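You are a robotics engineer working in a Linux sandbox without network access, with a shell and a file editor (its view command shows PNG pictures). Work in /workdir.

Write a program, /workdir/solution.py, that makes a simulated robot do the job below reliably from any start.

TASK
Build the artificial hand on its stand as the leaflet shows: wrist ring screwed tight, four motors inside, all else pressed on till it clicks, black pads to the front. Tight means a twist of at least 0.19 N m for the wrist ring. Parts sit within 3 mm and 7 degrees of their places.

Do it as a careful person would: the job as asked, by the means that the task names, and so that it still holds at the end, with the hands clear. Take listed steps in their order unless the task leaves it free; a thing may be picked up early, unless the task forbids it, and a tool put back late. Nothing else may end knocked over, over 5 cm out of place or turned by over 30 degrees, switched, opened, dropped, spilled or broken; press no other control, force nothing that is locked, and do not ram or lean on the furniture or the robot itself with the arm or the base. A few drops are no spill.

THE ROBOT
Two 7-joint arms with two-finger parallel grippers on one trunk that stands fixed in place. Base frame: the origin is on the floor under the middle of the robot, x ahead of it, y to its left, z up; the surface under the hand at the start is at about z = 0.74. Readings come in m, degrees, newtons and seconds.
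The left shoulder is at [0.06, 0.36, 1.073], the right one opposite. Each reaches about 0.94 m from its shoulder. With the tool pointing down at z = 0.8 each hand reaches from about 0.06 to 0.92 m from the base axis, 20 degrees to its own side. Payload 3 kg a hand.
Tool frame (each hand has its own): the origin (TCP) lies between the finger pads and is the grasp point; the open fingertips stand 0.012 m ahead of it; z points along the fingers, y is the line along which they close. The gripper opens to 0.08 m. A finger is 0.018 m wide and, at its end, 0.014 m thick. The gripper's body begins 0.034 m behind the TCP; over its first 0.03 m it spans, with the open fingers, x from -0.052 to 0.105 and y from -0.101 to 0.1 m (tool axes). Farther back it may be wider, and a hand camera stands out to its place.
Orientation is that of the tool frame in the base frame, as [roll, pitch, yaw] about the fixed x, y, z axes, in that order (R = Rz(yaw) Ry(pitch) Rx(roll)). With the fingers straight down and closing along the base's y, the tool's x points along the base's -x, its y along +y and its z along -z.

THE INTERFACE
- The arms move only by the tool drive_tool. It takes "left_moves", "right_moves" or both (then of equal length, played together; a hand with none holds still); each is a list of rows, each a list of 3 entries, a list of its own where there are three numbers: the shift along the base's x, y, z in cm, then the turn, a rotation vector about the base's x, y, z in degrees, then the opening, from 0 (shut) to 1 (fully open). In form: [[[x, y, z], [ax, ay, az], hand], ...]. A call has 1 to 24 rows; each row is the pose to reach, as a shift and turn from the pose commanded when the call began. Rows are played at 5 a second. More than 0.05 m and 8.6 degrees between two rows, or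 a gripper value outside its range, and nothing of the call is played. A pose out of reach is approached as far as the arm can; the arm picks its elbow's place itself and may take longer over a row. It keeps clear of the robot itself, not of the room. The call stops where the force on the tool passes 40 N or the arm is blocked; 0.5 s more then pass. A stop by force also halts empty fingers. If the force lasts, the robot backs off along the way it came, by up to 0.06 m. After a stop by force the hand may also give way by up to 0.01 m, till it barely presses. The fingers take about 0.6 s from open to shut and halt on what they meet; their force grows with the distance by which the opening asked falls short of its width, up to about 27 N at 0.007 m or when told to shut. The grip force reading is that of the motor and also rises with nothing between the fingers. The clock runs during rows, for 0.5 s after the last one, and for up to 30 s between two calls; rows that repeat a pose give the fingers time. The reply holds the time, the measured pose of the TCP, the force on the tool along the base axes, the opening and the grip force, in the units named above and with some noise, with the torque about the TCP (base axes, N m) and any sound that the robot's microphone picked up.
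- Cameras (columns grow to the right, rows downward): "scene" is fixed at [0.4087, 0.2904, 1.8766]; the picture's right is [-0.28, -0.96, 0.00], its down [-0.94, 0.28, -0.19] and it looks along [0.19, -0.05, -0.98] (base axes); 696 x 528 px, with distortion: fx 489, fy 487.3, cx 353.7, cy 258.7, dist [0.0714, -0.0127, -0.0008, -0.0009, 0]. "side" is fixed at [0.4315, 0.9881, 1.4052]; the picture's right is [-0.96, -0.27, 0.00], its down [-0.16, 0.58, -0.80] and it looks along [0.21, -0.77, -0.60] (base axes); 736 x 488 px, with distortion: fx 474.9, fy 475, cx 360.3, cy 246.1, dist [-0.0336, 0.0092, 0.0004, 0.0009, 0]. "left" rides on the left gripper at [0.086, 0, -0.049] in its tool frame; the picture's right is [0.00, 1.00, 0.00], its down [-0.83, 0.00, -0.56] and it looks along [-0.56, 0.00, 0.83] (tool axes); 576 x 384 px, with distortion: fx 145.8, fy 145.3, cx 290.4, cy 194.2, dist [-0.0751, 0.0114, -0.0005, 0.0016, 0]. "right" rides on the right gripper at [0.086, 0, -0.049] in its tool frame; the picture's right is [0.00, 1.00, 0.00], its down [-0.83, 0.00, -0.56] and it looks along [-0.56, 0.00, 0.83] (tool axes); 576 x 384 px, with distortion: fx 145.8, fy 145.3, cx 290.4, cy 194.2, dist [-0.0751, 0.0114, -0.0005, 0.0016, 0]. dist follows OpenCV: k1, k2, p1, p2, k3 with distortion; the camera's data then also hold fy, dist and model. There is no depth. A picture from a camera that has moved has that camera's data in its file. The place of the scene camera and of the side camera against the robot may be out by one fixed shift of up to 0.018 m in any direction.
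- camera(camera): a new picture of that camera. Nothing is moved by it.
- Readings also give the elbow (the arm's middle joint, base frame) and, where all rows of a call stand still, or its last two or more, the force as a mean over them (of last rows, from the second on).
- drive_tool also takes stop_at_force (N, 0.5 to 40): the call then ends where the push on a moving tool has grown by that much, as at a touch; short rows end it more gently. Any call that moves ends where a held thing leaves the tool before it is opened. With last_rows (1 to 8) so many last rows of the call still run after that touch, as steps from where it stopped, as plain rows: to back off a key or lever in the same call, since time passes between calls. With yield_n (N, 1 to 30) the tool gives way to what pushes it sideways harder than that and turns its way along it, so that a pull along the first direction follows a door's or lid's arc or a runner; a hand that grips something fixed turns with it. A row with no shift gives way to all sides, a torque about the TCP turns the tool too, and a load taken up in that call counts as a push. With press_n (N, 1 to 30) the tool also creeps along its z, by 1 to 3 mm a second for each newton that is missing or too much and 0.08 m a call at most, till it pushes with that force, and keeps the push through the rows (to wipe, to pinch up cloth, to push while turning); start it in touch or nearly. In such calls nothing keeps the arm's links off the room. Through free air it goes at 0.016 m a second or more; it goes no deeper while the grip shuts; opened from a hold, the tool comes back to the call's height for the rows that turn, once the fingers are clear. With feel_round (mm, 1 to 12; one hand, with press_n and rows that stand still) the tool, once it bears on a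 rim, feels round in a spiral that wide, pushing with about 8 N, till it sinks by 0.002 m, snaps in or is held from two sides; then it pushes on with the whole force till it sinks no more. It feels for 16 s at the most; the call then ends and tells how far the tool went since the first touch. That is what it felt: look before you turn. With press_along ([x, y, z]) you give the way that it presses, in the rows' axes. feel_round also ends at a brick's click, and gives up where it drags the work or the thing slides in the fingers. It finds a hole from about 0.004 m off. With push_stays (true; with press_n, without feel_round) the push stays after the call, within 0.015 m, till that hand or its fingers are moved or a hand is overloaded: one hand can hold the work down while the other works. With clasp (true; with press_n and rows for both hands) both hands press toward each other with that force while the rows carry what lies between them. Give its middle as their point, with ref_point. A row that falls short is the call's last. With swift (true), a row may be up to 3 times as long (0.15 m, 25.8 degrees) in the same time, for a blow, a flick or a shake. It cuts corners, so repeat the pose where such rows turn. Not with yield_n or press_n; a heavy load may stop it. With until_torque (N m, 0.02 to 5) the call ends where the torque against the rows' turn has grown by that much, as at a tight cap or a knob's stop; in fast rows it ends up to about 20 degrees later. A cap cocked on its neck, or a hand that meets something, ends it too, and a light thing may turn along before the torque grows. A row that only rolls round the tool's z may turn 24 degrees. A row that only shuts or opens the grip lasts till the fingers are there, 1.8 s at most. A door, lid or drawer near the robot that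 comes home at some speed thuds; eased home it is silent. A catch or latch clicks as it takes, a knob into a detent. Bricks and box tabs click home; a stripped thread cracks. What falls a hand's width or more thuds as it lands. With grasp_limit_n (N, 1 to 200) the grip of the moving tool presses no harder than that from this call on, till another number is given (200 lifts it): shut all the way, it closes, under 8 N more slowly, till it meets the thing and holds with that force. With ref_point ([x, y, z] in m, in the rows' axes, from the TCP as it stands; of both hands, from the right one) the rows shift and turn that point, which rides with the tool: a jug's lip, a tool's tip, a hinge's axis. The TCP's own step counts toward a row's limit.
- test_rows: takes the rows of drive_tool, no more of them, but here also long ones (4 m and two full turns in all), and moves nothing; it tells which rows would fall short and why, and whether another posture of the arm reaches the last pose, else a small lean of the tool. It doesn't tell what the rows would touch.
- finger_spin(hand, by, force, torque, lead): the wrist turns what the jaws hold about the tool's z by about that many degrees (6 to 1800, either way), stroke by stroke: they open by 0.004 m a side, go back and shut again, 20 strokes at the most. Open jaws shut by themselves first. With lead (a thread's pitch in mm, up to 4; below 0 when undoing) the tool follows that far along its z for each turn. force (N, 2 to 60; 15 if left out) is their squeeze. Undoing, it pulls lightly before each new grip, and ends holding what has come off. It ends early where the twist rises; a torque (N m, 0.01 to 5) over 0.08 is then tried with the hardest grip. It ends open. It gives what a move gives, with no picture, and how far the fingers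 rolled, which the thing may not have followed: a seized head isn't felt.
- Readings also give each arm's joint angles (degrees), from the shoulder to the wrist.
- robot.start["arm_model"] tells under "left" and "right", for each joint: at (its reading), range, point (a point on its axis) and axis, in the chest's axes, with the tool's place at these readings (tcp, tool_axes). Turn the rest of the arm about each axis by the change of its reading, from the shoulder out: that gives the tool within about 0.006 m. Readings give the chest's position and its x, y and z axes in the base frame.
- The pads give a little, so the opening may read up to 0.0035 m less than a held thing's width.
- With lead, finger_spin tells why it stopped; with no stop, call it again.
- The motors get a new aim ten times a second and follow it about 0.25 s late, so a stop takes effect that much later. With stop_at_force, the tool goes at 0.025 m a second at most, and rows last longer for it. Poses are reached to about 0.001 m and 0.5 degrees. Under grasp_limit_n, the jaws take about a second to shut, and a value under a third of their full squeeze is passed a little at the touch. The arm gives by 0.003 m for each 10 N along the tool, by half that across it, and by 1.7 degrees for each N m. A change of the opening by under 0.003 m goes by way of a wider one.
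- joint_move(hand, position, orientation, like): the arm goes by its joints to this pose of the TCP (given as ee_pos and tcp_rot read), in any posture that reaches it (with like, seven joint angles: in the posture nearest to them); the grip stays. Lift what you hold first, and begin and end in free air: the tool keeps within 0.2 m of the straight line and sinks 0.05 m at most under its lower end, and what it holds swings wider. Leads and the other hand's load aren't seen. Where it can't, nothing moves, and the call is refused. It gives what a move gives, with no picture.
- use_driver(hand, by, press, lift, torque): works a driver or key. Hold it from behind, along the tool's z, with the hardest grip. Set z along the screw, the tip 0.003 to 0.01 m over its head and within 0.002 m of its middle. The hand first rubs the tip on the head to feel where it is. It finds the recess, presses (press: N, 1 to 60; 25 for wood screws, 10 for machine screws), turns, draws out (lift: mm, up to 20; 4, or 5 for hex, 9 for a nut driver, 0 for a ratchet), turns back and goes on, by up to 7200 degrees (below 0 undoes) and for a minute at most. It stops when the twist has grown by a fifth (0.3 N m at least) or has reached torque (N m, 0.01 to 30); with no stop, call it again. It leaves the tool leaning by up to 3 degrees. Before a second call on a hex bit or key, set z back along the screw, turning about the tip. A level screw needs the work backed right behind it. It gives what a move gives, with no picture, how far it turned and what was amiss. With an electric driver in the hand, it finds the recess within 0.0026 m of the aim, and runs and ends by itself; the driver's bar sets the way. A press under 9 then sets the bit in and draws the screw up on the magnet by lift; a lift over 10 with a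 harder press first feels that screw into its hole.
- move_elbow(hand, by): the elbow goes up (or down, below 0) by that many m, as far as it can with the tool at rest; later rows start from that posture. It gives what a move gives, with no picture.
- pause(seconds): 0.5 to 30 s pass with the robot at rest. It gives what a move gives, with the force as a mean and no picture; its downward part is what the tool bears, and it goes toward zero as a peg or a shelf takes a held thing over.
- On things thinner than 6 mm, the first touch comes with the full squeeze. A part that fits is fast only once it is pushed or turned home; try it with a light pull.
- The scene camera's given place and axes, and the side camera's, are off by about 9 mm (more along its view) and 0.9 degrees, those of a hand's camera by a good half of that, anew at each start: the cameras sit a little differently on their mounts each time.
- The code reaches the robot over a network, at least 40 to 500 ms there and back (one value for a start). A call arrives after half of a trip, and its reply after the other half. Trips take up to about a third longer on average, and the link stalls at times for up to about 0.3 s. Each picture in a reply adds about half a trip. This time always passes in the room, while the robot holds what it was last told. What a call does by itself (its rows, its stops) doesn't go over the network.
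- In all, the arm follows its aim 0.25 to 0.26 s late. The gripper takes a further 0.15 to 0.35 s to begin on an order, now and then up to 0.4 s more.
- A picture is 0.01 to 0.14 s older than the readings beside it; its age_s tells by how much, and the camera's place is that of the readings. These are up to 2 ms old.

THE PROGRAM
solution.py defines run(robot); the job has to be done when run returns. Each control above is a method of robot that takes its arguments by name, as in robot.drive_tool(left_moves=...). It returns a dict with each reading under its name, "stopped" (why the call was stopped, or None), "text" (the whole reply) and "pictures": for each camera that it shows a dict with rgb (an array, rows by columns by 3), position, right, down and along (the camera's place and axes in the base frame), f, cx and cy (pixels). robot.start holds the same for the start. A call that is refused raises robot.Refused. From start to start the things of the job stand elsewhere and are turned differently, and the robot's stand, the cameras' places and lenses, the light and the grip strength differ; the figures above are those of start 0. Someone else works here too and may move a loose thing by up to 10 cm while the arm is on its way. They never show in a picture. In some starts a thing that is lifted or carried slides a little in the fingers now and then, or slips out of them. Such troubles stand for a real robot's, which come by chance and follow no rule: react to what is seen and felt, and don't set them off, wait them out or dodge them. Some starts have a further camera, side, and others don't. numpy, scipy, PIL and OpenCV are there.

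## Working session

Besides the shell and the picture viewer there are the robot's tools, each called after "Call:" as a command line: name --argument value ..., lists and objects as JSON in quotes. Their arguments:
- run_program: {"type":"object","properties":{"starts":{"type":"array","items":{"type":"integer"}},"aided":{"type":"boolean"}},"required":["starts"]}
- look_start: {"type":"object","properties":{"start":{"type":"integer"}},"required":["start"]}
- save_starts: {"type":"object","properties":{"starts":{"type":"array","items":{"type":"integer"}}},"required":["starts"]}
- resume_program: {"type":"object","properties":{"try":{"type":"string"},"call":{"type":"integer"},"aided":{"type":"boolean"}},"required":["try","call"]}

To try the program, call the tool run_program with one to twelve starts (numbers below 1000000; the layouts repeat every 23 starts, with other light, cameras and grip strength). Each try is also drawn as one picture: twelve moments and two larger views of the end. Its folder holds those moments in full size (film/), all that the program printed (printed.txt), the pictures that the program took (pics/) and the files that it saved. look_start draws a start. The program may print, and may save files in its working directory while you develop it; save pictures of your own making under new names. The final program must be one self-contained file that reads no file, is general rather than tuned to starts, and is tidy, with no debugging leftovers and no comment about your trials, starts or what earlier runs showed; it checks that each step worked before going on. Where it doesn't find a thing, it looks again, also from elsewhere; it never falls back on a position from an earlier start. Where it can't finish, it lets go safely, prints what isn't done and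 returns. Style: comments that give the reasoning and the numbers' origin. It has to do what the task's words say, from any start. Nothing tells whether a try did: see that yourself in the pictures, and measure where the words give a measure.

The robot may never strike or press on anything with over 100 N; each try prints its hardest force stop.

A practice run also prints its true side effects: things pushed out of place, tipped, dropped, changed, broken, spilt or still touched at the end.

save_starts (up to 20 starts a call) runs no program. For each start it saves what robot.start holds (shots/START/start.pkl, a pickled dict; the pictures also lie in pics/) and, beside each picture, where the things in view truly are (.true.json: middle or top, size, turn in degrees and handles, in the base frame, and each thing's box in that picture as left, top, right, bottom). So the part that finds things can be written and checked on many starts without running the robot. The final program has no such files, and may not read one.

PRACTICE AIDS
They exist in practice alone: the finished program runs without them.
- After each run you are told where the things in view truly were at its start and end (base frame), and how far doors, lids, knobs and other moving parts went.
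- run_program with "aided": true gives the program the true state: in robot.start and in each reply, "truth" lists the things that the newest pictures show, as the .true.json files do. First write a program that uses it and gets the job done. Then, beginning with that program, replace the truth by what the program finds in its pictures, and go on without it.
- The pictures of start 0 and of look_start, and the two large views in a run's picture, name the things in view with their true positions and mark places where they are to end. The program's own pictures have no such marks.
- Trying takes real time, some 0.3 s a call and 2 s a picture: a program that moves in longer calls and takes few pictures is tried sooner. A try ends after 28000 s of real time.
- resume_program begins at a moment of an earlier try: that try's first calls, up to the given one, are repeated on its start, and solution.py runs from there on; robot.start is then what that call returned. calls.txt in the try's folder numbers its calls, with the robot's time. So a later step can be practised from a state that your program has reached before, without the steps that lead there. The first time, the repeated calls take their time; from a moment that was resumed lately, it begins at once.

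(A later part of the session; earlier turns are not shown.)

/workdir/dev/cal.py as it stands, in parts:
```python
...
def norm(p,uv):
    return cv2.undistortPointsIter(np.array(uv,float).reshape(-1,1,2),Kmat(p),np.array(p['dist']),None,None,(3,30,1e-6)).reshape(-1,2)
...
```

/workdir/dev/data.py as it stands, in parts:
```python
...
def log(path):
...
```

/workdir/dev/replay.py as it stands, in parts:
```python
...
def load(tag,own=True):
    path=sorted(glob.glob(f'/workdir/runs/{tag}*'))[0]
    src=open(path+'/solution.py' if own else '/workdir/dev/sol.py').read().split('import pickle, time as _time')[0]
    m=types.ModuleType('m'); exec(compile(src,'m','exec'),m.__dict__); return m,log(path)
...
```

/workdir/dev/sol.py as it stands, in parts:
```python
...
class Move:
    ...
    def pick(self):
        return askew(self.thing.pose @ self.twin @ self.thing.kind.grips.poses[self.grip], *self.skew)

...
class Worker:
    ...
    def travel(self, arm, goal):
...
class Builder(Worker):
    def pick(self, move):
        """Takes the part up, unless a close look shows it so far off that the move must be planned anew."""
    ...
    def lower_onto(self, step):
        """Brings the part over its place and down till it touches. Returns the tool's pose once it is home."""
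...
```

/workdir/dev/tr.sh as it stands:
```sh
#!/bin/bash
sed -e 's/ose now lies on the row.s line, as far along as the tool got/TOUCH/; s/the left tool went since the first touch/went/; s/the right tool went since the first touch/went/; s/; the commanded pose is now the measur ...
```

View /workdir/v/a.png

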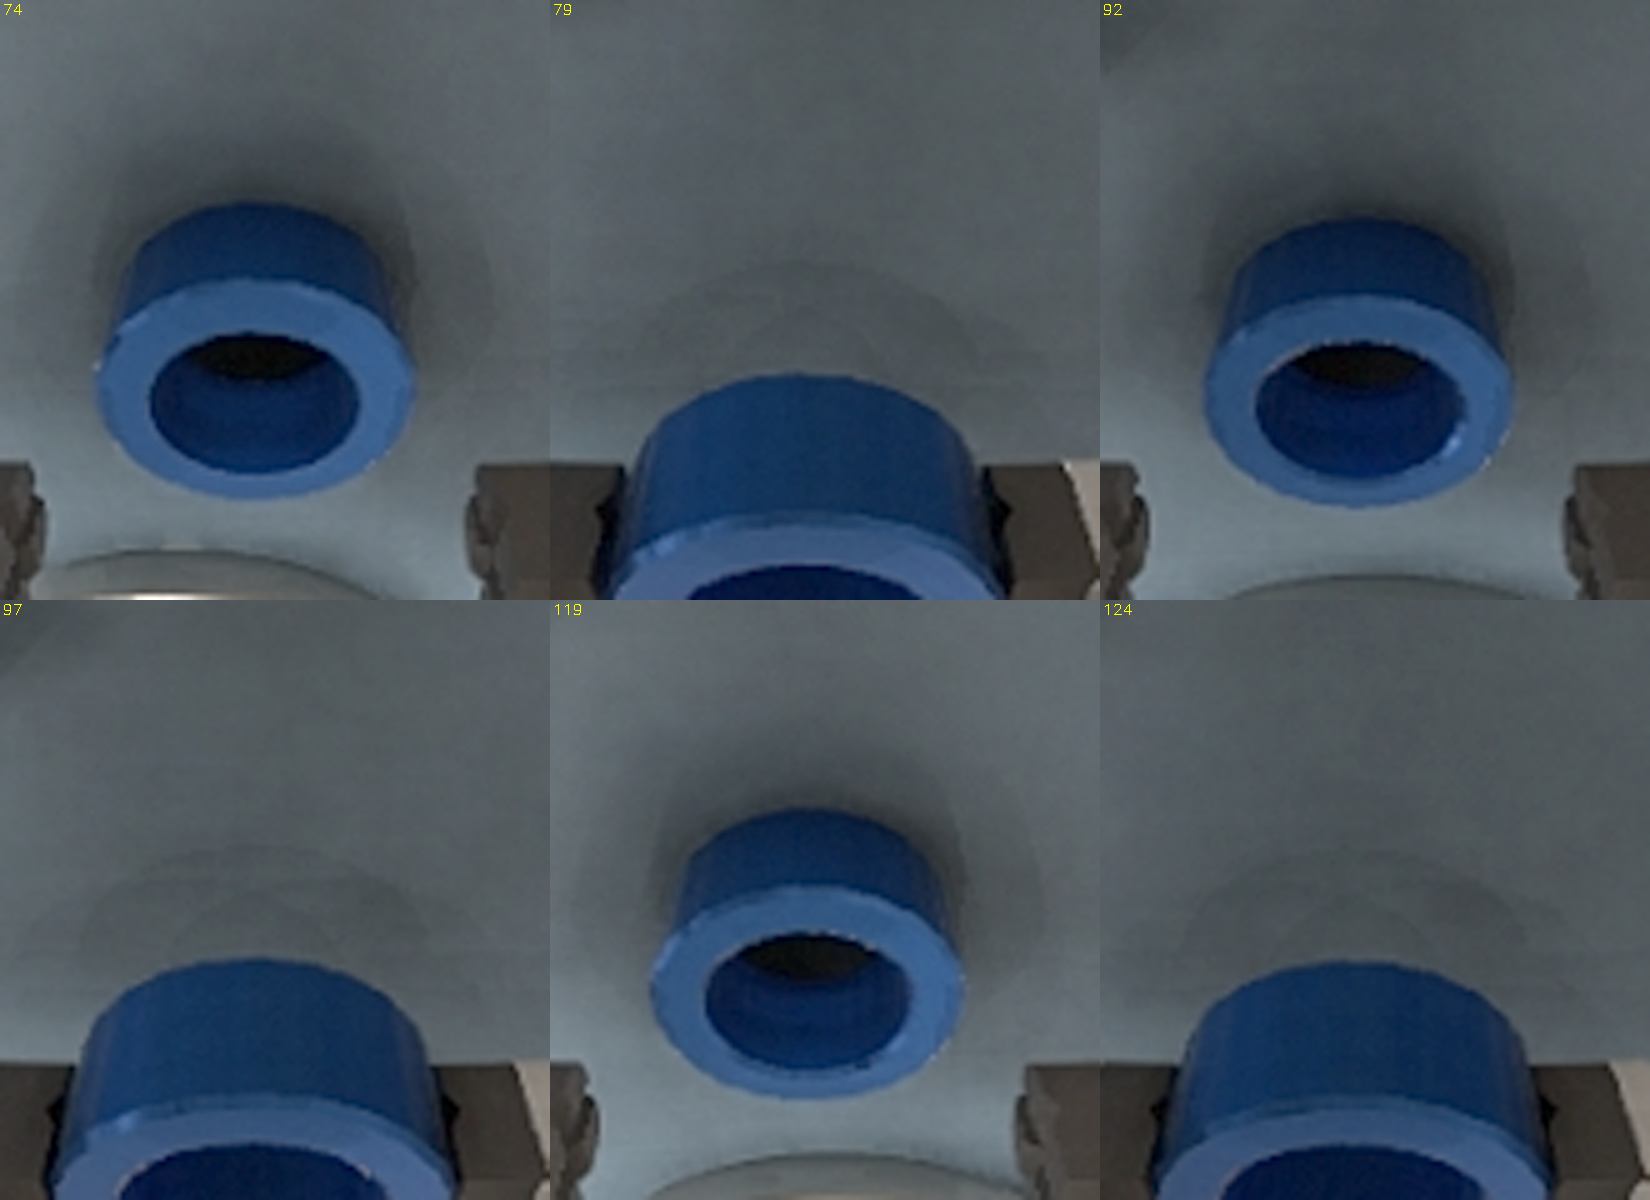

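```bash
cd /workdir/dev; for s in 35 37 39; do echo == $s; ./tr.sh 028_start$s | awk '/MOVE . knuckle|STAGE . knuckle/{f=1} f' | cut -c1-190 | head -48; done; cat drops.py
```

```text
== 35
 161 383.0 MOVE r knuckle bar [ 0.758 -0.165 0.758] z0 pick 63/30 o12 put 90/30 o12 tcp[25. -1. 17.] w32 c7.4 -> [0.76 0.16 0.871]
 162 387.4 parked left [ -5. 39. 20. 90. -5. 49. -61.] [-16. 13. 1. 104. -5. 82. -14.]
 164 391.5 confirm moved [ 0.5 0.2 0. 0. 0. -0.1] E [ 0.7 -0.8 0.4] yaw 0.4 tilt 0.0/0
 166 394.9 {'sf': 4} pos [ 746.8 -187.5 757.6] F [0.3, 0.0, -0.8] w 43.7 
 169 397.2 held moved [-0.3 0.4 -0.1 0.1 -0.1 0.1] E [ 0.8 -0.6 0.1] yaw -0.8 tilt 0.6/0 | plan E [ 0.3 -0.8 0.2] yaw -0.9 tilt 0.5/0
 169 397.2 picked w 32.4
 171 402.6 DROP knuckle bar at [0.758 0.135 0.916]
 171 402.6 !! travel the knuckle bar slipped out
 171 402.6 !! lower_onto the knuckle bar slipped out
 171 402.6 !! press_on the knuckle bar slipped out
 176 412.9 {} pos [756.7 17.9 873.6] F [0.7, -0.2, -0.2] [0.17, 0.02, 0.14] w 79.9 thud
 178 417.4 parked right [ 45. 58. -22. 64. -1. 54. 75.] [ 8. 14. -25. 104. 0. 82. -18.]
 181 424.7 search found missing ['knuckle bar']
 188 442.1 parked left [ 42. 61. -12. 58. 12. 62. 90.] [ 4. 13. -21. 104. -1. 82. -17.]
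 190 446.5 search found [('knuckle bar', [0.907, 0.159, 0.758], '')] missing
 190 446.5 !! next_move no way to grip it was found
 191 453.6 parked right [ 20. 56. -0. 66. 0. 58. -80.] [ 9. 14. -27. 104. 0. 82. -18.]
 199 464.5 search found [('knuckle bar', [0.907, 0.158, 0.758], '')] missing
 199 464.5 !! next_move no way to grip it was found
 207 478.9 search found [('knuckle bar', [0.907, 0.158, 0.758], '')] missing
 207 478.9 !! next_move no way to grip it was found
 215 492.9 search found [('knuckle bar', [0.907, 0.158, 0.758], '')] missing
 215 492.9 !! next_move no way to grip it was found
 223 506.8 search found [('knuckle bar', [0.907, 0.158, 0.758], '')] missing
 223 506.8 !! next_move no way to grip it was found
 231 520.7 search found [('knuckle bar', [0.907, 0.158, 0.758], '')] missing
 231 520.7 !! next_move no way to grip it was found
 239 534.7 search found [('knuckle bar', [0.907, 0.158, 0.758], '')] missing
 239 534.7 !! next_move no way to grip it was found
 247 549.1 search found [('knuckle bar', [0.907, 0.158, 0.758], '')] missing
 247 549.1 !! next_move no way to grip it was found
 255 563.5 search found [('knuckle bar', [0.907, 0.158, 0.758], '')] missing
 255 563.5 !! next_move no way to grip it was found
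 263 577.9 search found [('knuckle bar', [0.907, 0.158, 0.758], '')] missing
 263 577.9 !! next_move no way to grip it was found
 271 592.3 search found [('knuckle bar', [0.907, 0.158, 0.758], '')] missing
 271 592.3 !! next_move no way to grip it was found
 272 600.3 parked left [ 40. 77. -52. 42. 37. 63. 52.] [ 42. 26. -66. 104. 15. 84. -30.]
== 37
 199 526.2 MOVE l knuckle bar [0.589 0.045 0.758] z0 pick 13/5 o12 put -90/5 o12 tcp[-1. -1. 15.] w32 c0.9 -> [0.759 0.11 0.871]
 201 530.5 confirm moved [-0.3 0.4 0. -0. -0. -0.3] E [-0.9 -0. 0.4] yaw 0.3 tilt 0.0/0
 203 534.6 {'sf': 4} pos [589.2 44.1 754.8] F [0.1, 0.5, -0.8] w 44.1 
 206 537.8 held moved [ 0. 0.2 0.4 -0.1 0.2 0. ] E [-1.2 0.4 0.1] yaw 0.3 tilt 0.2/0 | plan E [-1.2 0.1 -0.3] yaw 0.2 tilt 0.4/0
 206 537.8 picked w 32.4
 208 545.3 DROP knuckle bar at [0.758 0.11 0.913] [([0.698, -0.06, 0.752], 122.0, 124)]
 208 545.3 !! travel the knuckle bar slipped out
 208 545.3 !! lower_onto the knuckle bar slipped out
 208 545.3 !! press_on the knuckle bar slipped out
 216 562.3 moved: [('fingertip', array([0.671, 0.061, 0.762]))]
 216 562.3 search found [('knuckle bar', [0.693, -0.063, 0.752], '?'), ('fingertip', [0.63, 0.066, 0.749], '')] missing
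 224 585.6 search found [('knuckle bar', [0.698, -0.061, 0.752], '')] missing
 224 585.6 STAGE SHOVE l knuckle bar [ 0.698 -0.061 0.752] z122 tool -90/0 [0.687 0.001 0.779] -> [ 0.696 -0.052 0.779] c-2.5
 227 597.8 {'sf': 3} pos [688.2 1.2 779.2] F [-0.8, -0.2, 1.0] w 0.0 
 228 600.8 {'sf': 6} pos [695.2 -51.5 781.2] F [0.5, -0.4, 0.2] w 0.0 
 237 620.6 parked left [ 41. 54. -10. 71. 10. 55. 50.] [ 9. 14. -27. 104. 0. 83. -18.]
 239 625.2 search found [('knuckle bar', [0.705, -0.095, 0.752], '')] missing
 239 625.2 STAGE SHOVE r knuckle bar [ 0.705 -0.095 0.752] z122 tool 60/0 [ 0.715 -0.041 0.779] -> [ 0.706 -0.093 0.779] c-5.9
 241 634.0 {'sf': 3} pos [714.9 -40.4 779.1] F [-0.5, -0.9, -0.6] w 0.0 
 242 637.0 {'sf': 6} pos [706.8 -92.9 780.2] F [-0.3, 0.9, 2.3] w 0.0 
 251 657.8 parked right [23. 42. 0. 93. -0. 45. 64.] [ -9. 12. -7. 105. -4. 82. -15.]
 254 665.5 search found [('knuckle bar', [0.703, -0.116, 0.752], '')] missing
 254 665.5 STAGE SHOVE r knuckle bar [ 0.703 -0.116 0.752] z122 tool 90/0 [ 0.692 -0.058 0.779] -> [ 0.702 -0.11 0.779] c-3.9
 255 674.0 parked left [ 25. 61. 11. 56. 11. 64. -95.] [ 9. 14. -26. 104. 0. 82. -18.]
 257 681.0 {'sf': 3} pos [692.6 -56.9 779.7] F [-0.1, 1.3, -1.0] w 0.0 
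 258 683.9 {'sf': 6} pos [ 701.4 -109.8 778.9] F [0.1, -0.1, 0.4] w 0.0 
 267 702.5 parked right [30. 41. -9. 96. 8. 44. 57.] [ 0. 13. -17. 105. -2. 82. -16.]
 270 710.4 search found [('knuckle bar', [0.712, -0.148, 0.752], '')] missing
 270 710.4 STAGE SHOVE r knuckle bar [ 0.712 -0.148 0.752] z122 tool 60/0 [ 0.721 -0.099 0.779] -> [ 0.711 -0.151 0.779] c-6.9
 271 719.0 parked left [ 26. 65. 12. 48. 10. 68. -92.] [ 8. 14. -26. 104. 0. 82. -18.]
 273 725.8 {'sf': 3} pos [720.9 -98.4 780.6] F [-0.1, -0.3, -0.1] w 0.0 
 274 728.8 {'sf': 6} pos [ 711.3 -150.5 779.6] F [0.1, 0.3, 1.9] w 0.0 
 283 748.3 parked right [ 33. 42. -16. 96. 15. 44. 50.] [ 8. 14. -25. 104. -0. 82. -18.]
 286 754.9 search found [('knuckle bar', [0.708, -0.17, 0.752], '')] missing
 286 754.9 STAGE SHOVE r knuckle bar [ 0.708 -0.17 0.752] z122 tool 90/0 [ 0.717 -0.122 0.779] -> [ 0.707 -0.174 0.779] c-7.0
 288 764.4 parked left [ 30. 68. 9. 44. 11. 61. -72.] [ 8. 14. -26. 104. 0. 83. -18.]
 290 771.0 {'sf': 3} pos [ 716.9 -120.7 780.9] F [-0.1, -0.5, 0.6] w 0.0 
 291 774.0 {'sf': 6} pos [ 707.5 -175.3 780.2] F [-0.2, 1.9, 2.9] w 0.0 
 301 793.4 search found [('knuckle bar', [0.704, -0.198, 0.752], '')] missing
 301 793.4 STAGE SHOVE r knuckle bar [ 0.704 -0.198 0.752] z122 tool 60/0 [ 0.693 -0.139 0.779] -> [ 0.702 -0.191 0.779] c-5.5
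 303 803.8 {'sf': 3} pos [ 693.4 -138.8 778.4] F [0.3, -0.1, -0.2] w 0.1 
 304 807.0 {'sf': 6} pos [ 704.1 -191.2 781.3] F [1.7, 0.2, 2.3] w 0.1 
 314 826.3 search found [('knuckle bar', [0.707, -0.209, 0.752], '')] missing
 314 826.3 STAGE SHOVE r knuckle bar [ 0.707 -0.209 0.752] z122 tool 90/0 [ 0.698 -0.156 0.779] -> [ 0.707 -0.208 0.779] c-5.7
 316 836.4 {'sf': 3} pos [ 697.6 -155.2 779. ] F [0.0, 0.3, 0.2] w 0.1 
 317 839.4 {'sf': 6} pos [ 707. -208.5 780.4] F [1.2, -1.0, 2.1] w 0.1 
 327 856.4 search found [('knuckle bar', [0.713, -0.235, 0.752], '')] missing
 327 856.4 STAGE SHOVE r knuckle bar [ 0.713 -0.235 0.752] z122 tool 60/0 [ 0.68 -0.179 0.779] -> [ 0.706 -0.225 0.779] c-3.6
== 39
 91 229.8 STAGE l knuckle bar [ 0.808 -0.004 0.758] z0 pick -52/20 o12 put -15/20 o12 tcp[ 3. -1. 18.] w32 c3.4 -> [ 0.75 -0.071 0.74 ]
 93 239.2 confirm moved [ 0.3 -0.4 -0. -0. -0. -0. ] E [-0.4 0.4 0.4] yaw 0.4 tilt 0.0/0
 95 243.7 {'sf': 4} pos [806. -1.2 757.2] F [-0.3, -1.5, 0.8] w 44.3 
 98 246.5 held moved [ 0.2 0.1 0.6 0.1 -0.1 -0.1] E [-0.5 0.2 0.5] yaw -0.5 tilt 0.1/0 | plan E [-0.3 0.1 -0.1] yaw -0.4 tilt 0.3/0
 98 246.5 picked w 32.7
 100 251.0 DROP knuckle bar at [ 0.787 -0.024 0.784] [([0.761, -0.071, 0.759], 164.0, 1)]
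 100 251.0 !! travel the knuckle bar slipped out
 100 251.0 !! set_down the knuckle bar slipped out
 105 262.5 parked left [30. 57. -5. 66. 3. 37. 6.] [ 2. 13. -19. 104. -1. 82. -17.]
 109 269.9 search found [('knuckle bar', [0.764, -0.074, 0.758], '')] missing
 109 269.9 MOVE l wrist ring [0.671 0.3 0.75 ] z0 pick -85/0 o12 put -60/0 o12 tcp[-0. -0. 16.] w44 c1.2 -> [0.76 0.16 0.776]
 110 279.5 parked right [ 11. 60. 20. 63. -6. 43. -37.] [-17. 13. 2. 104. -6. 82. -14.]
 112 283.9 confirm moved [ 0.4 -0.5 0. -0. 0. 0.1] E [-0.2 0.8 0. ] yaw 37.9 tilt 0.0/0
 114 287.7 {'sf': 4} pos [671.1 301.8 756.1] F [-0.4, -0.5, 0.0] w 56.1 
 117 291.1 held moved [-0. 0.2 0.4 -0.1 -0. 0. ] E [ 0.3 0.7 -0.1] yaw 83.0 tilt 0.2/0 | plan E [ 0.3 0.9 -0.5] yaw 83.0 tilt 0.2/0
 117 291.1 picked w 45.2
 119 297.8 DROP wrist ring at [0.759 0.161 0.845] [([0.76, 0.16, 0.792], 133.0, 0)]
 119 297.8 !! travel the wrist ring slipped out
 119 297.8 !! lower_onto the wrist ring slipped out
 119 297.8 !! screw_on the wrist ring slipped out
 127 313.9 search found missing ['wrist ring']
 136 340.3 search found missing ['wrist ring']
 137 347.8 parked left [ 46. 40. -30. 103. 27. 45. 82.] [ 19. 16. -37. 104. 3. 83. -20.]
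 157 385.7 parked right [ -0. 59. 38. 73. -53. 45. -138.] [-33. 13. 19. 104. -9. 83. -11.]
 185 432.5 search found missing ['wrist ring']
 186 444.8 parked left [ 15. 44. -8. 84. 1. 54. -81.] [ 13. 14. -31. 105. 1. 82. -18.]
 206 482.0 parked right [ -15. 58. 47. 83. -62. 44. -138.] [-45. 15. 33. 104. -12. 84. -8.]
 234 528.3 search found missing ['wrist ring']
 234 528.3 MOVE l wrist ring [0.76 0.16 0.788] z0 pick -60/0 o12 put -60/0 o12 tcp[-0. -0. 16.] w44 c0.7 -> [0.76 0.16 0.776]
 236 538.9 confirm moved [ 2.9 0.3 0. -0. 0. -0.4] E [ 0.1 -2.7 -4. ] yaw 136.8 tilt 0.0/0
 238 542.9 {'sf': 4} pos [760.5 157.6 794.1] F [0.4, -0.4, -0.9] w 56.6 
 241 546.2 held moved [-0.1 -0.5 3.6 0.2 0. 0. ] E [ 1.2 -1.9 -1.4] yaw 76.0 tilt 0.2/0 | plan E [ 1.4 -2.4 -5. ] yaw 76.0 tilt 0.1/0
 241 546.2 picked w 45.5
 243 549.3 held moved [-0.1 0. -0. 0. -0. 0. ] E [ 1.4 -1. -1.3] yaw 76.0 tilt 0.3/0 | plan E [ 1.3 -1. -1.3] yaw 76.0 tilt 0.4/0
 245 554.1 {'sf': 3} pos [760.1 160.4 802.6] F [0.4, -0.3, -0.6] w 45.5 TOUCH 
 245 554.1 touch - home [ 0.2 0.7 14.1] home [759.9 159.7 788.5]
 246 555.8 {'press_n': 4} pos [760.6 159.5 801.3] F [1.0, -1.8, 3.9] [0.59, -1.28, 2.72] w 45.5 
 247 559.3 {'press_n': 4, 'feel_round': 3} pos [761.2 158.2 794.1] F [0.2, 0.1, 0.0] [0.05, -1.05, 2.25] w 45.5 d from two sides [('went', [0.0003, -0.0013, -0.0074])]
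 248 627.0 . finge {'hand': 'left', 'by': 1500, 'lead': 2, 'torque': 0.3, 'force': 15} pos [759.5 160.3 788.3] F [-0.4, 1.0, -0.7] [0.07, 0.09, -0.06] w 69.7 [('fingers rolled', 1060.0)]
 249 651.5 . finge {'hand': 'left', 'by': 1500, 'lead': 2, 'torque': 0.3, 'force': 15} pos [759.5 160.4 788. ] F [0.3, -0.6, -0.3] [-0.07, 0.3, 0.01] w 69.7 the twist at the wrist rose to th
 250 651.5 ring gap 0.1
 252 655.0 let go E [-0.2 0.3 0. ] yaw 70.2 tilt 0.0/0
 252 655.0 MOVE l palm [0.64 0.185 0.777] z0 pick -151/0 o12 put -90/0 o12 tcp[ 0. 9. 45.] w54 c0.8 -> [0.76 0.16 0.796]
 254 659.7 confirm moved [ 0.1 -0.1 0. -0. -0. -0. ] E [-0.1 -0.1 0.4] yaw -0.1 tilt 0.0/0
 256 664.5 {'sf': 4} pos [652.2 191.3 786. ] F [0.6, 0.6, -0.1] w 65.8 
 259 667.9 held moved [ 0.2 0.4 0.4 -0.1 -0. 0.2] E [-1.2 -0.1 -0.6] yaw -0.0 tilt 0.2/0 | plan E [-1.3 0.4 -1. ] yaw -0.2 tilt 0.2/0
 259 667.9 picked w 54.2
 261 672.3 DROP palm at [0.703 0.178 0.842] [([0.663, 0.157, 0.778], 170.0, 29)]
"drops.py verbose from to [kind]: planner completeness for parts dropped at random"
from kin import *
import io,contextlib
_C={}
def scene_of(st):
    if st not in _C: link,arms,cams,V,sc=cached(st); _C[st]=(link.robot.start,sc); [setattr(t,'views',[]) for t in sc.things]
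    start,s0=_C[st]; sc=Scene(); sc.floor,sc.top,sc.beyond=s0.floor,s0.top,s0.beyond; sc.things=[Thing(t.kind,t.pose.copy()) for t in s0.things]; return start,sc
def setup(seed,only=None):
    rng=np.random.default_rng(seed); st=int(rng.choice([0,2,3,4,5,6,7,9,12,13,17,19,22])); start,sc=scene_of(st)
    R=Fake(start); j=KJob(R); R.job=j; j.scene=j.planner.scene=sc; j.log=[]; j.gone=[]; j.cur=None
    for c in j.cameras.values(): c.shoot=NoView
    stand=sc.of_kind('stand')[0]; j.origin=stand.pose@PALM_ON_STAND
    name=only or rng.choice([n for n in KINDS if n!='stand']); ks=[i for i,s in enumerate(j.steps) if s.kind.name==name]; k=int(rng.choice(ks))
    for s in j.steps[:k]:
        t=[t for t in sc.loose if t.kind is s.kind][0]; t.pose=j.origin@s.place; t.built=True
    j.done=k; t=[t for t in sc.loose if t.kind.name==name][0]
    for o in list(sc.loose):  # those in the way were moved before
        if o is not t and np.linalg.norm((o.middle-stand.middle)[:2])<0.13: sc.things.remove(o)
        o.cleared=True
    low=Room(sc.floor,[Thing(Kind('plate',Shape([('any',rod(0,12,59.5,sides=40))]),rests=np.eye(4)[None]),stand.pose)])
    while True:
        r=rng.integers(len(t.kind.rests)); a=rng.uniform(0,2*np.pi); d=rng.uniform(0.03,0.2)
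        P=shift(*(stand.pose[:3,3]+d*np.array([np.cos(a),np.sin(a),0])))@about('z',rng.uniform(0,360))@t.kind.rests[r]
        base=look_up(low.widened(0),P[:3,3]+P[:3,:3]@t.shape.middle); P=raised(P,base-TABLE); t.pose=P
        if low.lift(P[None],t.kind.skin[0],0)[0]<1e-3 and not any(overlap(t,o) or (o.shape.depth_inside(carry(inverse(o.pose)@P,t.kind.skin[0]))>0).any() for o in sc.others(t)): break
    return j,R,t,ks[ks.index(k):],f'{seed} L{st} {name} k{k} rest{r} d{d:.3f} at {t.middle[:2].round(3)} rel {(carry(inverse(stand.pose),t.middle[None])[0][:2]*1e3).round()}'
def trial(seed,verbose,only=None):
    j,R,t,ks,tag=setup(seed,only); t0=time.time(); ok=True; out=io.StringIO()
    with contextlib.redirect_stdout(out):
        try:
            for a in j.arms: j.park(a)
            for k in ks:
                j.carry_out(j.steps[k]); j.done+=1
                if t.built: break
        except Trouble as e: ok=False
    mine=[d for f,c,d in j.log if t.kind.name in d]
    print('ok  ' if ok else 'FAIL',tag,'moves',len(j.log)-(j.done-ks[0]),'shoves',sum('SHOVE' in d for d in mine),'skews',sum('SKEW' in d for d in mine),'cpu %.0f'%(time.time()-t0),set(out.getvalue().splitlines()) or '',flush=True)
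    if verbose:
        for f,c,d in j.log: print('    ',d)
    return j
if __name__=='__main__':
    for seed in range(int(sys.argv[2]),int(sys.argv[3])): trial(seed,int(sys.argv[1]),*sys.argv[4:])
```

```bash
cd /workdir/dev; ./tr.sh 028_start39 | awk '/261 672.3 DROP/{f=1} f' | cut -c1-190 | grep -v -E "held moved|picked|'sf'|let go|touch - home|confirm moved" | head -90; ./tr.sh 028_start37 | tail -12; cat kin.py
```

```text
 261 672.3 DROP palm at [0.703 0.178 0.842] [([0.663, 0.157, 0.778], 170.0, 29)]
 261 672.3 !! travel the palm slipped out
 261 672.3 !! lower_onto the palm slipped out
 261 672.3 !! press_on the palm slipped out
 268 689.4 parked left [ 27. 30. -11. 115. 9. 36. 51.] [ 2. 13. -19. 104. -1. 82. -17.]
 271 696.3 moved: [('battery', array([0.572, 0.096, 0.762]))]
 271 696.3 search found [('palm', [0.653, 0.156, 0.777], '?'), ('battery', [0.582, 0.056, 0.758], '')] missing
 277 714.2 parked right [ 35. 55. 11. 73. -34. 41. 64.] [-24. 13. 9. 104. -7. 83. -13.]
 279 719.3 search found [('palm', [0.653, 0.156, 0.777], '')] missing
 279 719.3 MOVE l palm [0.653 0.156 0.777] z0 pick 169/0 o12 put -90/0 o12 tcp[ 0. 9. 45.] w54 c1.0 -> [0.76 0.16 0.796]
 281 726.6 moved: [('battery', array([0.582, 0.056, 0.758]))]
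 291 747.2 {'press_n': 5, 'feel_round': 4} pos [768. 159.5 841.5] F [0.4, -0.3, 0.2] [-0.32, -0.54, 0.6] w 53.9 d from two sides snap [('went', [-0.0005, -0.0005, -0.0165])]
 300 769.5 parked left [ 55. 30. -24. 117. 20. 37. 38.] [ 24. 17. -43. 104. 5. 82. -22.]
 302 774.8 search found [('battery', [0.572, 0.097, 0.763], '')] missing
 302 774.8 MOVE l motor [0.736 0.567 0.758] z0 pick -29/0 o12 put -60/0 o12 tcp[-0. -0. 36.] w12 c3.1 -> [0.76 0.129 0.849]
 303 783.4 parked right [ 12. 41. 29. 100. -26. 45. -47.] [-22. 13. 7. 104. -6. 83. -13.]
 312 797.5 DROP motor at [0.738 0.567 0.827] [([0.736, 0.566, 0.759], -68.0, 0)]
 312 797.5 !! travel the motor slipped out
 312 797.5 !! lower_onto the motor slipped out
 312 797.5 !! press_on the motor slipped out
 321 816.9 search found [('motor', [0.736, 0.567, 0.758], '')] missing
 321 816.9 MOVE l motor [0.772 0.482 0.759] z0 pick -33/0 o12 put -60/0 o12 tcp[-0. -0. 36.] w12 c2.6 -> [0.76 0.129 0.849]
 333 842.7 {'press_n': 4} pos [759.9 129.2 885.1] F [-1.0, 0.8, 3.9] [-0.76, -0.1, 3.02] w 11.0 
 335 845.7 MOVE l motor [0.736 0.567 0.758] z0 pick -25/0 o12 put -75/0 o12 tcp[-0. -0. 36.] w12 c2.6 -> [0.76 0.15 0.849]
 347 872.7 {'press_n': 5, 'feel_round': 4} pos [760.4 150.8 893.3] F [-0.3, -1.8, 0.8] [-0.01, -1.03, 3.58] w 10.8 d from two sides [('went', [0.0012, 0.0005, -0.0133])]
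 353 887.1 {'press_n': 5, 'feel_round': 4} pos [760.8 149.6 885.5] F [-1.3, -1.1, 1.9] [0.38, -1.15, 4.02] w 10.7 d from two sides [('went', [0.0012, -0.0006, -0.0039])]
 354 888.7 {'press_n': 4} pos [760.8 149.6 885.5] F [-0.9, -0.5, 4.2] [-1.51, -0.41, 2.93] w 10.7 
 356 892.5 MOVE l motor [0.724 0.333 0.757] z0 pick -43/0 o12 put -75/0 o12 tcp[-0. -0. 36.] w12 c2.6 -> [0.76 0.171 0.849]
 368 912.0 {'press_n': 4} pos [760.6 170.7 885.2] F [-1.1, 0.3, 2.7] [-1.43, 0.4, 3.34] w 11.4 
 370 915.3 MOVE l motor [0.754 0.524 0.76 ] z0 pick -38/0 o12 put -75/0 o12 tcp[-0. -0. 36.] w12 c2.6 -> [0.76 0.192 0.849]
 382 936.2 {'press_n': 4} pos [760.2 191.5 886.5] F [-0.8, 0.7, 3.4] [-0.76, 0.18, 3.5] w 11.1 
 384 939.0 MOVE l knuckle bar [ 0.764 -0.074 0.758] z0 pick 162/20 o12 put -90/20 o12 tcp[ 3. -1. 18.] w32 c1.8 -> [0.76 0.16 0.871]
 393 959.0 DROP knuckle bar at [0.759 0.129 0.919] [([0.652, 0.018, 0.756], 149.0, 90)]
 393 959.0 !! travel the knuckle bar slipped out
 393 959.0 !! lower_onto the knuckle bar slipped out
 393 959.0 !! press_on the knuckle bar slipped out
 401 976.7 search found missing ['knuckle bar']
 409 1001.4 parked left [ 53. 62. -33. 63. 32. 64. 80.] [ 30. 19. -51. 104. 8. 83. -24.]
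 411 1006.2 search found [('fingertip', [0.601, -0.001, 0.751], '')] missing
 411 1006.2 search found [('knuckle bar', [0.644, 0.007, 0.754], '?'), ('fingertip', [0.601, -0.001, 0.751], '')] missing
 417 1027.6 parked right [ 33. 43. -2. 106. -14. 13. 24.] [-10. 13. -6. 104. -4. 83. -15.]
 419 1032.8 search found missing ['knuckle bar']
 420 1039.9 parked left [ 41. 43. -9. 104. 44. 20. -64.] [ 29. 18. -49. 104. 7. 83. -23.]
 440 1077.8 parked right [ 3. 57. 33. 73. -48. 42. -140.] [-28. 13. 13. 104. -8. 83. -12.]
 468 1125.3 search found missing ['knuckle bar']
 469 1138.2 parked left [ 26. 45. -21. 84. 12. 54. -87.] [ 27. 17. -47. 105. 6. 82. -22.]
 489 1175.9 parked right [ -13. 56. 44. 83. -58. 42. -139.] [-41. 15. 28. 104. -11. 84. -10.]
 517 1223.8 search found missing ['knuckle bar']
 517 1223.8 STAGE SHOVE r fingertip [ 0.601 -0.001 0.751] z94 tool 150/20 [ 0.579 -0.039 0.762] -> [ 0.598 -0.006 0.762] c-1.8
 518 1236.9 parked left [ 26. 46. -15. 78. 7. 58. -78.] [ 23. 16. -42. 104. 4. 83. -21.]
 531 1267.0 parked right [ 20. 36. 15. 106. -14. 39. 63.] [-19. 12. 4. 104. -6. 82. -13.]
 533 1272.0 search found [('fingertip', [0.615, 0.01, 0.751], '')] missing
 533 1272.0 MOVE l knuckle bar [0.758 0.16 0.891] z0 pick -90/0 o12 put -90/0 o12 tcp[-0. -1. 16.] w32 c0.8 -> [0.76 0.16 0.871]
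 535 1277.7 moved: [('knuckle bar', array([0.77 , 0.149, 0.891]))]
 535 1277.7 !! confirm the knuckle bar is not where it was
 535 1277.7 !! pick the knuckle bar is not where it was
 543 1294.8 search found [('knuckle bar', [0.654, 0.02, 0.759], '')] missing
 543 1294.8 STAGE SHOVE l knuckle bar [0.654 0.02 0.759] z122 tool -60/0 [0.604 0.062 0.786] -> [0.644 0.028 0.786] c-0.4
 555 1328.1 parked left [ 55. 43. -29. 96. 27. 47. 35.] [ 29. 18. -49. 104. 7. 83. -23.]
 557 1333.1 search found missing ['knuckle bar']
 564 1352.8 parked right [ 34. 34. 7. 107. -6. 39. 65.] [ -7. 13. -9. 104. -4. 83. -15.]
 566 1357.2 search found [('fingertip', [0.614, 0.01, 0.751], '')] missing
 566 1357.2 search found [('knuckle bar', [0.653, 0.019, 0.753], '?'), ('fingertip', [0.614, 0.01, 0.751], '')] missing
 571 1375.8 parked left [ 45. 44. -15. 102. 50. 24. -68.] [ 35. 21. -57. 104. 10. 83. -26.]
 574 1382.0 search found [('fingertip', [0.614, 0.01, 0.751], '')] missing
 574 1382.0 search found [('knuckle bar', [0.646, 0.009, 0.753], '?'), ('fingertip', [0.614, 0.01, 0.751], '')] missing
 574 1382.0 STAGE SHOVE l knuckle bar [0.646 0.009 0.753] z122 tool -0/20 [ 0.656 -0.05 0.783] -> [0.647 0.002 0.783] c-4.6
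 575 1392.1 parked right [ 19. 45. 14. 102. 4. 18. -36.] [ -9. 12. -7. 104. -4. 82. -15.]
 588 1426.0 parked left [ 57. 44. -29. 97. 28. 47. 36.] [ 29. 18. -49. 104. 7. 82. -23.]
 590 1430.8 search found missing ['knuckle bar']
 597 1450.4 parked right [ 45. 33. -4. 109. 4. 38. 58.] [ 4. 14. -22. 104. -1. 83. -18.]
 599 1454.8 search found missing ['knuckle bar']
 600 1462.1 parked left [ 30. 32. -12. 105. 38. 46. -107.] [ 30. 18. -50. 104. 7. 82. -23.]
 620 1499.8 parked right [ 9. 54. 24. 74. -37. 39. -144.] [-13. 12. -3. 104. -4. 82. -15.]
 648 1547.1 search found missing ['knuckle bar']
 649 1559.2 parked left [ 25. 45. -20. 84. 11. 54. -87.] [ 26. 17. -46. 104. 6. 83. -22.]
 669 1596.5 parked right [ -7. 52. 34. 84. -47. 37. -144.] [-28. 13. 14. 104. -8. 83. -12.]
 697 1644.3 search found missing ['knuckle bar']
 697 1644.3 MOVE l knuckle bar [0.758 0.16 0.891] z0 pick 90/10 o12 put 90/10 o12 tcp[-1. -1. 15.] w32 c2.1 -> [0.76 0.16 0.871]
 700 1660.6 !! confirm the knuckle bar is not where it was
 700 1660.6 !! pick the knuckle bar is not where it was
 709 1683.6 search found missing ['knuckle bar']
 718 1703.6 search found missing ['knuckle bar']
 718 1703.6 !! next_move none is to be found
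 718 1703.6 !! next_move none is to be found
 718 1703.6 !! next_move none is to be found
 718 1703.6 !! next_move none is to be found
 718 1703.6 !! next_move none is to be found
 718 1703.6 !! next_move none is to be found
 718 1703.6 !! next_move none is to be found
 385 1001.5 !! next_move no way to grip it was found
 394 1024.2 search found [('knuckle bar', [0.72, -0.249, 0.752], '')] missing
 394 1024.2 !! next_move no way to grip it was found
 403 1046.7 search found [('knuckle bar', [0.72, -0.249, 0.752], '')] missing
 403 1046.7 !! next_move no way to grip it was found
 412 1069.5 search found [('knuckle bar', [0.72, -0.249, 0.752], '')] missing
 412 1069.5 !! next_move no way to grip it was found
 421 1092.2 search found [('knuckle bar', [0.72, -0.249, 0.752], '')] missing
 421 1092.2 !! next_move no way to grip it was found
 430 1114.6 search found [('knuckle bar', [0.72, -0.249, 0.752], '')] missing
 430 1114.6 !! next_move no way to grip it was found
 431 1120.6 parked right [ 37. 44. -30. 98. 28. 47. 74.] [ 16. 15. -34. 104. 2. 82. -20.]
"planner test with a robot that only has kinematics"
from det import *
import traceback
class Fake:
    Refused=Replay.Refused
    def __init__(s,start): s.start=start; s.r=dict(start); s.t=0; s.calls=0
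    def drive_tool(s,**k):
        side='left' if 'left_moves' in k else 'right'; a=s.job.arms[side=='right']; rows=k[side+'_moves']; P=a.pose
        Q=np.array([frame(rotation(np.radians(r[1]))@P[:3,:3],P[:3,3]+np.array(r[0])/100) for r in rows]); A=np.concatenate([P[None],Q])
        assert distance(A[1:],A[:-1]).max()<0.0501 and angle_between(A[1:],A[:-1]).max()<8.6 and len(rows)<=24,(distance(A[1:],A[:-1]).max(),angle_between(A[1:],A[:-1]).max())
        s.t+=0.2*len(rows)+0.9; s.calls+=1; s.top=max(getattr(s,'top',0),Q[:,2,3].max()*(s.job.move is not None))
        s.r=dict(s.r); s.r.update({side+'_ee_pos':Q[-1,:3,3].tolist(),side+'_tcp_rot':Rotation.from_matrix(Q[-1,:3,:3]).as_euler('xyz',degrees=True).tolist(),side+'_joint angles':np.degrees(a.solve(Q[-1:])[0][0]).tolist(),'stopped':None,side+'_width':max(rows[-1][2]*0.08,s.job.width)})
        return s.r
class NoView:
    def aim(s,t): return t
def desc(m):
    f=lambda T:'%.0f/%.0f'%(lean_and_heading(T)[1],np.degrees(np.linalg.norm(lean_and_heading(T)[0])))
    if isinstance(m,Shove): return f"SHOVE {m.arm.side[0]} {m.thing.kind.name} {m.thing.middle.round(3)} z{np.degrees(np.arccos(m.thing.pose[2,2].clip(-1,1))):.0f} tool {f(m.start)} {m.start[:3,3].round(3)} -> {m.end[:3,3].round(3)} c{m.cost:.1f}"
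    return f"{m.arm.side[0]} {m.thing.kind.name} {m.thing.middle[:2].round(2)} z{np.degrees(np.arccos(m.thing.pose[2,2].clip(-1,1))):.0f} pick {f(m.pick)} o{(m.pick_opening-m.width)*1e3:.0f} put {f(m.put)} o{(m.put_opening-m.width)*1e3:.0f} tcp{(inverse(m.held)[:3,3]*1e3).round()} w{m.width*1e3:.0f} c{m.cost:.1f}{' SKEW'+str(m.skew) if any(m.skew) else ''}"
class KJob(Job):
    width=0
    def take_stock(s):
        for a in s.arms: s.park(a)
        return s.scene.of_kind('stand')[0]
    def confirm(s,t,v): s.width=s.cur.width
    def regard_held(s): pass
    def find_missing(s): s.find_lost()
    def find_lost(s):
        s.lost.clear()
        while s.gone:
            t=s.gone.pop(); t.pose=lay_flat(t.kind,t.pose)[0]; t.pose=raised(t.pose,TABLE-t.foot); t.cleared=False; s.scene.things.append(t)
    def lose(s,t): s.gone.append(t); super().lose(t)
    def shove(s,m):
        super().shove(m); d=(m.end-m.start)[:3,3]; t=m.thing; t.pose=shift(*(d-0.008*unit(d)))@t.pose
        if max(landings(t.kind), key=lambda l: (l[0] @ t.kind.twins)[:, 2, :3].dot(t.pose[2, :3]).max())[1]>8: t.pose=moved_about(t.pose,t.middle,np.r_[0,0,0,np.cross([0,0,1],unit(d))*np.pi/2])
    def press_on(s,step): s.lower_onto(step); s.let_go(0.03)
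    screw_on=press_on
    def let_go(s,r): s.width=0; super().let_go(r)
    def next_move(s,step,place):
        m,f=super().next_move(step,place); s.cur=m; s.log.append((f,m.cost,desc(m)+('' if f or isinstance(m,Shove) else f' -> {m.goal[:2,3].round(2)} z{np.degrees(np.arccos(m.goal[2,2].clip(-1,1))):.0f}'))); return m,f
def sim(st,verbose,tweak=None):
    link,arms,cams,V,sc=cached(st); R=Fake(link.robot.start); j=KJob(R); R.job=j; j.scene=j.planner.scene=sc; j.log=[]; j.gone=[]; j.cur=None; t0=time.time()
    for c in j.cameras.values(): c.shoot=NoView
    for k,n in sc.missing().items():
        P={1:shift(0.58,0.6,TABLE),16:shift(0.752,0.112,0.752)@about('z',177),20:shift(0.771,0.13,0.752)@about('z',115)}[st]; sc.things.append(Thing(k,P@k.rests[0]))
    if tweak: tweak(sc)
    try: j.run(); j.finish()
    except Exception: print(traceback.format_exc()[-300:])
    print(st,'done',j.done,'stagings',sum(not f for f,_,_ in j.log),'worst %.1f'%max([c for f,c,_ in j.log if f]+[0]),'robot s %.0f'%R.t,'calls',R.calls,'cpu %.0f'%(time.time()-t0),'top %.2f'%R.top,flush=True)
    for f,c,d in j.log:
        if verbose>1 or (verbose and not f): print('   ',d)
    return j
if __name__=='__main__':
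    for st in map(int,sys.argv[2:]): sim(st,int(sys.argv[1]))
```

```bash
cd /workdir/dev; cat slides.py | head -30; for d in ../runs/0*; do if [ -f $d/trace.txt ]; then n=$(grep -c "!! travel.*slipped\|!! pick.*slipped\|!! lower_onto.*slipped" $d/trace.txt); echo "$(basename $d) left:$(grep -c 'left the tool' $d/trace.txt) drop:$(grep -c DROP $d/trace.txt) letgo:$(grep -c 'let go' $d/trace.txt)"; fi; done
```

```text
from data import *
for path in sorted(p for a in sys.argv[1:] for p in glob.glob(f'/workdir/runs/{a}*')):
    try: L=log(path)
    except Exception as e: continue
    rd=L[0][2]; prev={}; cnt=0
    for i,(n,k,r) in enumerate(L):
        if 'left_ee_pos' in r: rd=r
        if not r.get('truth'): continue
        for h in ('left','right'):
            if rd[h+'_gripper_force']<10 or rd[h+'_width']<0.005: prev.pop(h,None); continue
            T=frame(Rotation.from_euler('xyz', rd[h+'_tcp_rot'], degrees=True).as_matrix(), rd[h+'_ee_pos'])
            cs=[(carry(inverse(T),np.array([t['centre']]))[0]*1e3,t) for t in r['truth']]; c,t=min(cs,key=lambda x:np.linalg.norm(x[0]-[0,0,8]))
            if np.linalg.norm(c)<45:
                cnt+=1; lean=np.degrees(np.linalg.norm(lean_and_heading(T)[0]))
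                if h in prev and prev[h][3]==t['name'] and (np.abs(c-prev[h][0]).max()>1.8 or abs(t['tilt']-prev[h][1])>2.5+abs(lean-prev[h][2])): print(path[-12:],i,n[:5],{a:b for a,b in k.items() if 'moves' not in a and 'along' not in a},h,t['name'],prev[h][0].round(1),prev[h][1],'->',c.round(1),t['tilt'],'tool lean %.0f'%lean,str(r.get('stopped'))[:60])
                prev[h]=(c,t['tilt'],lean,t['name'])
    print(path[-12:],cnt)
020_start2 left:0 drop:0 letgo:0
021_start2 left:0 drop:0 letgo:8
022_start2 left:0 drop:0 letgo:29
023_start27 left:0 drop:0 letgo:23
023_start28 left:0 drop:0 letgo:21
023_start33 left:0 drop:0 letgo:22
026_start26 left:0 drop:0 letgo:0
026_start29 left:0 drop:0 letgo:31
026_start32 left:0 drop:0 letgo:20
026_start36 left:1 drop:0 letgo:23
026_start38 left:0 drop:0 letgo:0
026_start40 left:0 drop:0 letgo:1
026_start41 left:1 drop:0 letgo:27
026_start46 left:1 drop:0 letgo:15
027_start24 left:0 drop:0 letgo:24
027_start26 left:1 drop:0 letgo:5
027_start30 left:0 drop:0 letgo:22
027_start38 left:1 drop:0 letgo:2
027_start40 left:1 drop:0 letgo:25
027_start46 left:0 drop:0 letgo:23
028_start26 left:2 drop:4 letgo:11
028_start31 left:0 drop:6 letgo:24
028_start34 left:0 drop:1 letgo:12
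028_start35 left:0 drop:1 letgo:7
028_start37 left:0 drop:3 letgo:7
028_start39 left:0 drop:6 letgo:7
```

```bash
cd /workdir/dev; cat > t.py <<'E'
from data import *
import pickle
for path in sorted(glob.glob('/workdir/runs/02*')):
    if not glob.glob(path+'/log.pkl'): continue
    L=[]
    with open(path+'/log.pkl','rb') as f:
        while True:
            try: n,k,r=pickle.load(f); r=dict(r); r.pop('pictures',None); L.append((n,k,r))
            except Exception: break
    rd=L[0][2]; grip={}; picks=0; way=0
    for i,(n,k,r) in enumerate(L):
        if 'left_ee_pos' not in r: continue
        for h in('left','right'):
            if n=='drive_tool' and h+'_moves' in k:
                rows=k[h+'_moves']
                if rows[-1][2]==0 and rd[h+'_width']>r[h+'_width']+0.003 and r[h+'_width']>0.005 and h not in grip: grip[h]=(r['time'],np.array(r[h+'_ee_pos']),r[h+'_width']); picks+=1
                elif h in grip and any(x[2]>0 for x in rows): grip.pop(h)
                elif h in grip and r[h+'_width']<grip[h][2]/2:
                    t0,p0,w=grip.pop(h); p=np.array(r[h+'_ee_pos']); goal=np.array(rd[h+'_ee_pos'])+np.array(rows[-1][0])/100
                    print(path[-11:],i,'pick#',picks,'w %.0f'%(w*1e3),'dt %.1f'%(r['time']-t0),'call dt %.1f'%(r['time']-rd['time']),'rows',len(rows),'from',p0.round(3),'noticed',p.round(3),'d %.2f'%np.linalg.norm(p-p0),'goal',goal.round(3),str(r['stopped'])[:30])
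        rd=r
    print(path[-11:],'picks',picks)
E
OMP_NUM_THREADS=1 python t.py
```

```text
/020_start2 picks 0
/021_start2 picks 8
/022_start2 picks 29
023_start27 picks 23
023_start28 picks 21
023_start33 picks 22
026_start26 picks 0
026_start29 picks 31
026_start32 picks 20
026_start36 269 pick# 15 w 19 dt 5.5 call dt 3.8 rows 11 from [0.755 0.195 0.768] noticed [0.731 0.251 0.793] d 0.07 goal [0.73  0.25  0.793] stopped in row 11 (left hand):
026_start36 picks 24
026_start38 picks 1
026_start40 picks 2
026_start41 226 pick# 12 w 23 dt 4.9 call dt 3.5 rows 14 from [ 0.777 -0.358  0.76 ] noticed [ 0.767 -0.177  0.816] d 0.19 goal [ 0.765 -0.144  0.815] stopped in row 14 (right hand)
026_start41 picks 28
026_start46 319 pick# 15 w 17 dt 4.6 call dt 2.6 rows 21 from [0.56  0.586 0.767] noticed [0.636 0.388 0.797] d 0.21 goal [0.76  0.078 0.943] stopped in row 8 (left hand): 
026_start46 picks 16
027_start24 309 pick# 17 w 17 dt 5.7 call dt 4.4 rows 16 from [0.656 0.334 0.758] noticed [0.653 0.238 0.797] d 0.10 goal [0.652 0.237 0.797] None
027_start24 picks 25
027_start26 132 pick# 5 w 33 dt 4.7 call dt 3.5 rows 12 from [0.809 0.277 0.81 ] noticed [0.777 0.204 0.882] d 0.11 goal [0.777 0.203 0.881] None
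027_start26 picks 6
027_start30 picks 22
027_start38 106 pick# 3 w 33 dt 4.0 call dt 2.7 rows 9 from [0.677 0.243 0.809] noticed [0.758 0.109 0.898] d 0.18 goal [0.758 0.109 0.894] stopped in row 8 (left hand): 
027_start38 picks 3
027_start40 147 pick# 6 w 11 dt 5.7 call dt 4.3 rows 17 from [0.792 0.507 0.777] noticed [0.808 0.189 0.926] d 0.35 goal [0.81  0.17  0.917] stopped in row 14 (left hand):
027_start40 picks 26
027_start46 picks 23
028_start26 89 pick# 2 w 13 dt 3.5 call dt 2.3 rows 5 from [0.814 0.045 0.777] noticed [0.728 0.03  0.802] d 0.09 goal [0.728 0.029 0.801] stopped in row 5 (left hand): 
028_start26 188 pick# 8 w 11 dt 3.6 call dt 2.4 rows 12 from [0.713 0.385 0.777] noticed [0.745 0.218 0.927] d 0.23 goal [0.76 0.15 0.92] stopped in row 7 (left hand): 
028_start26 picks 17
028_start31 picks 28
028_start34 picks 13
028_start35 picks 8
028_start37 picks 10
028_start39 picks 13
```

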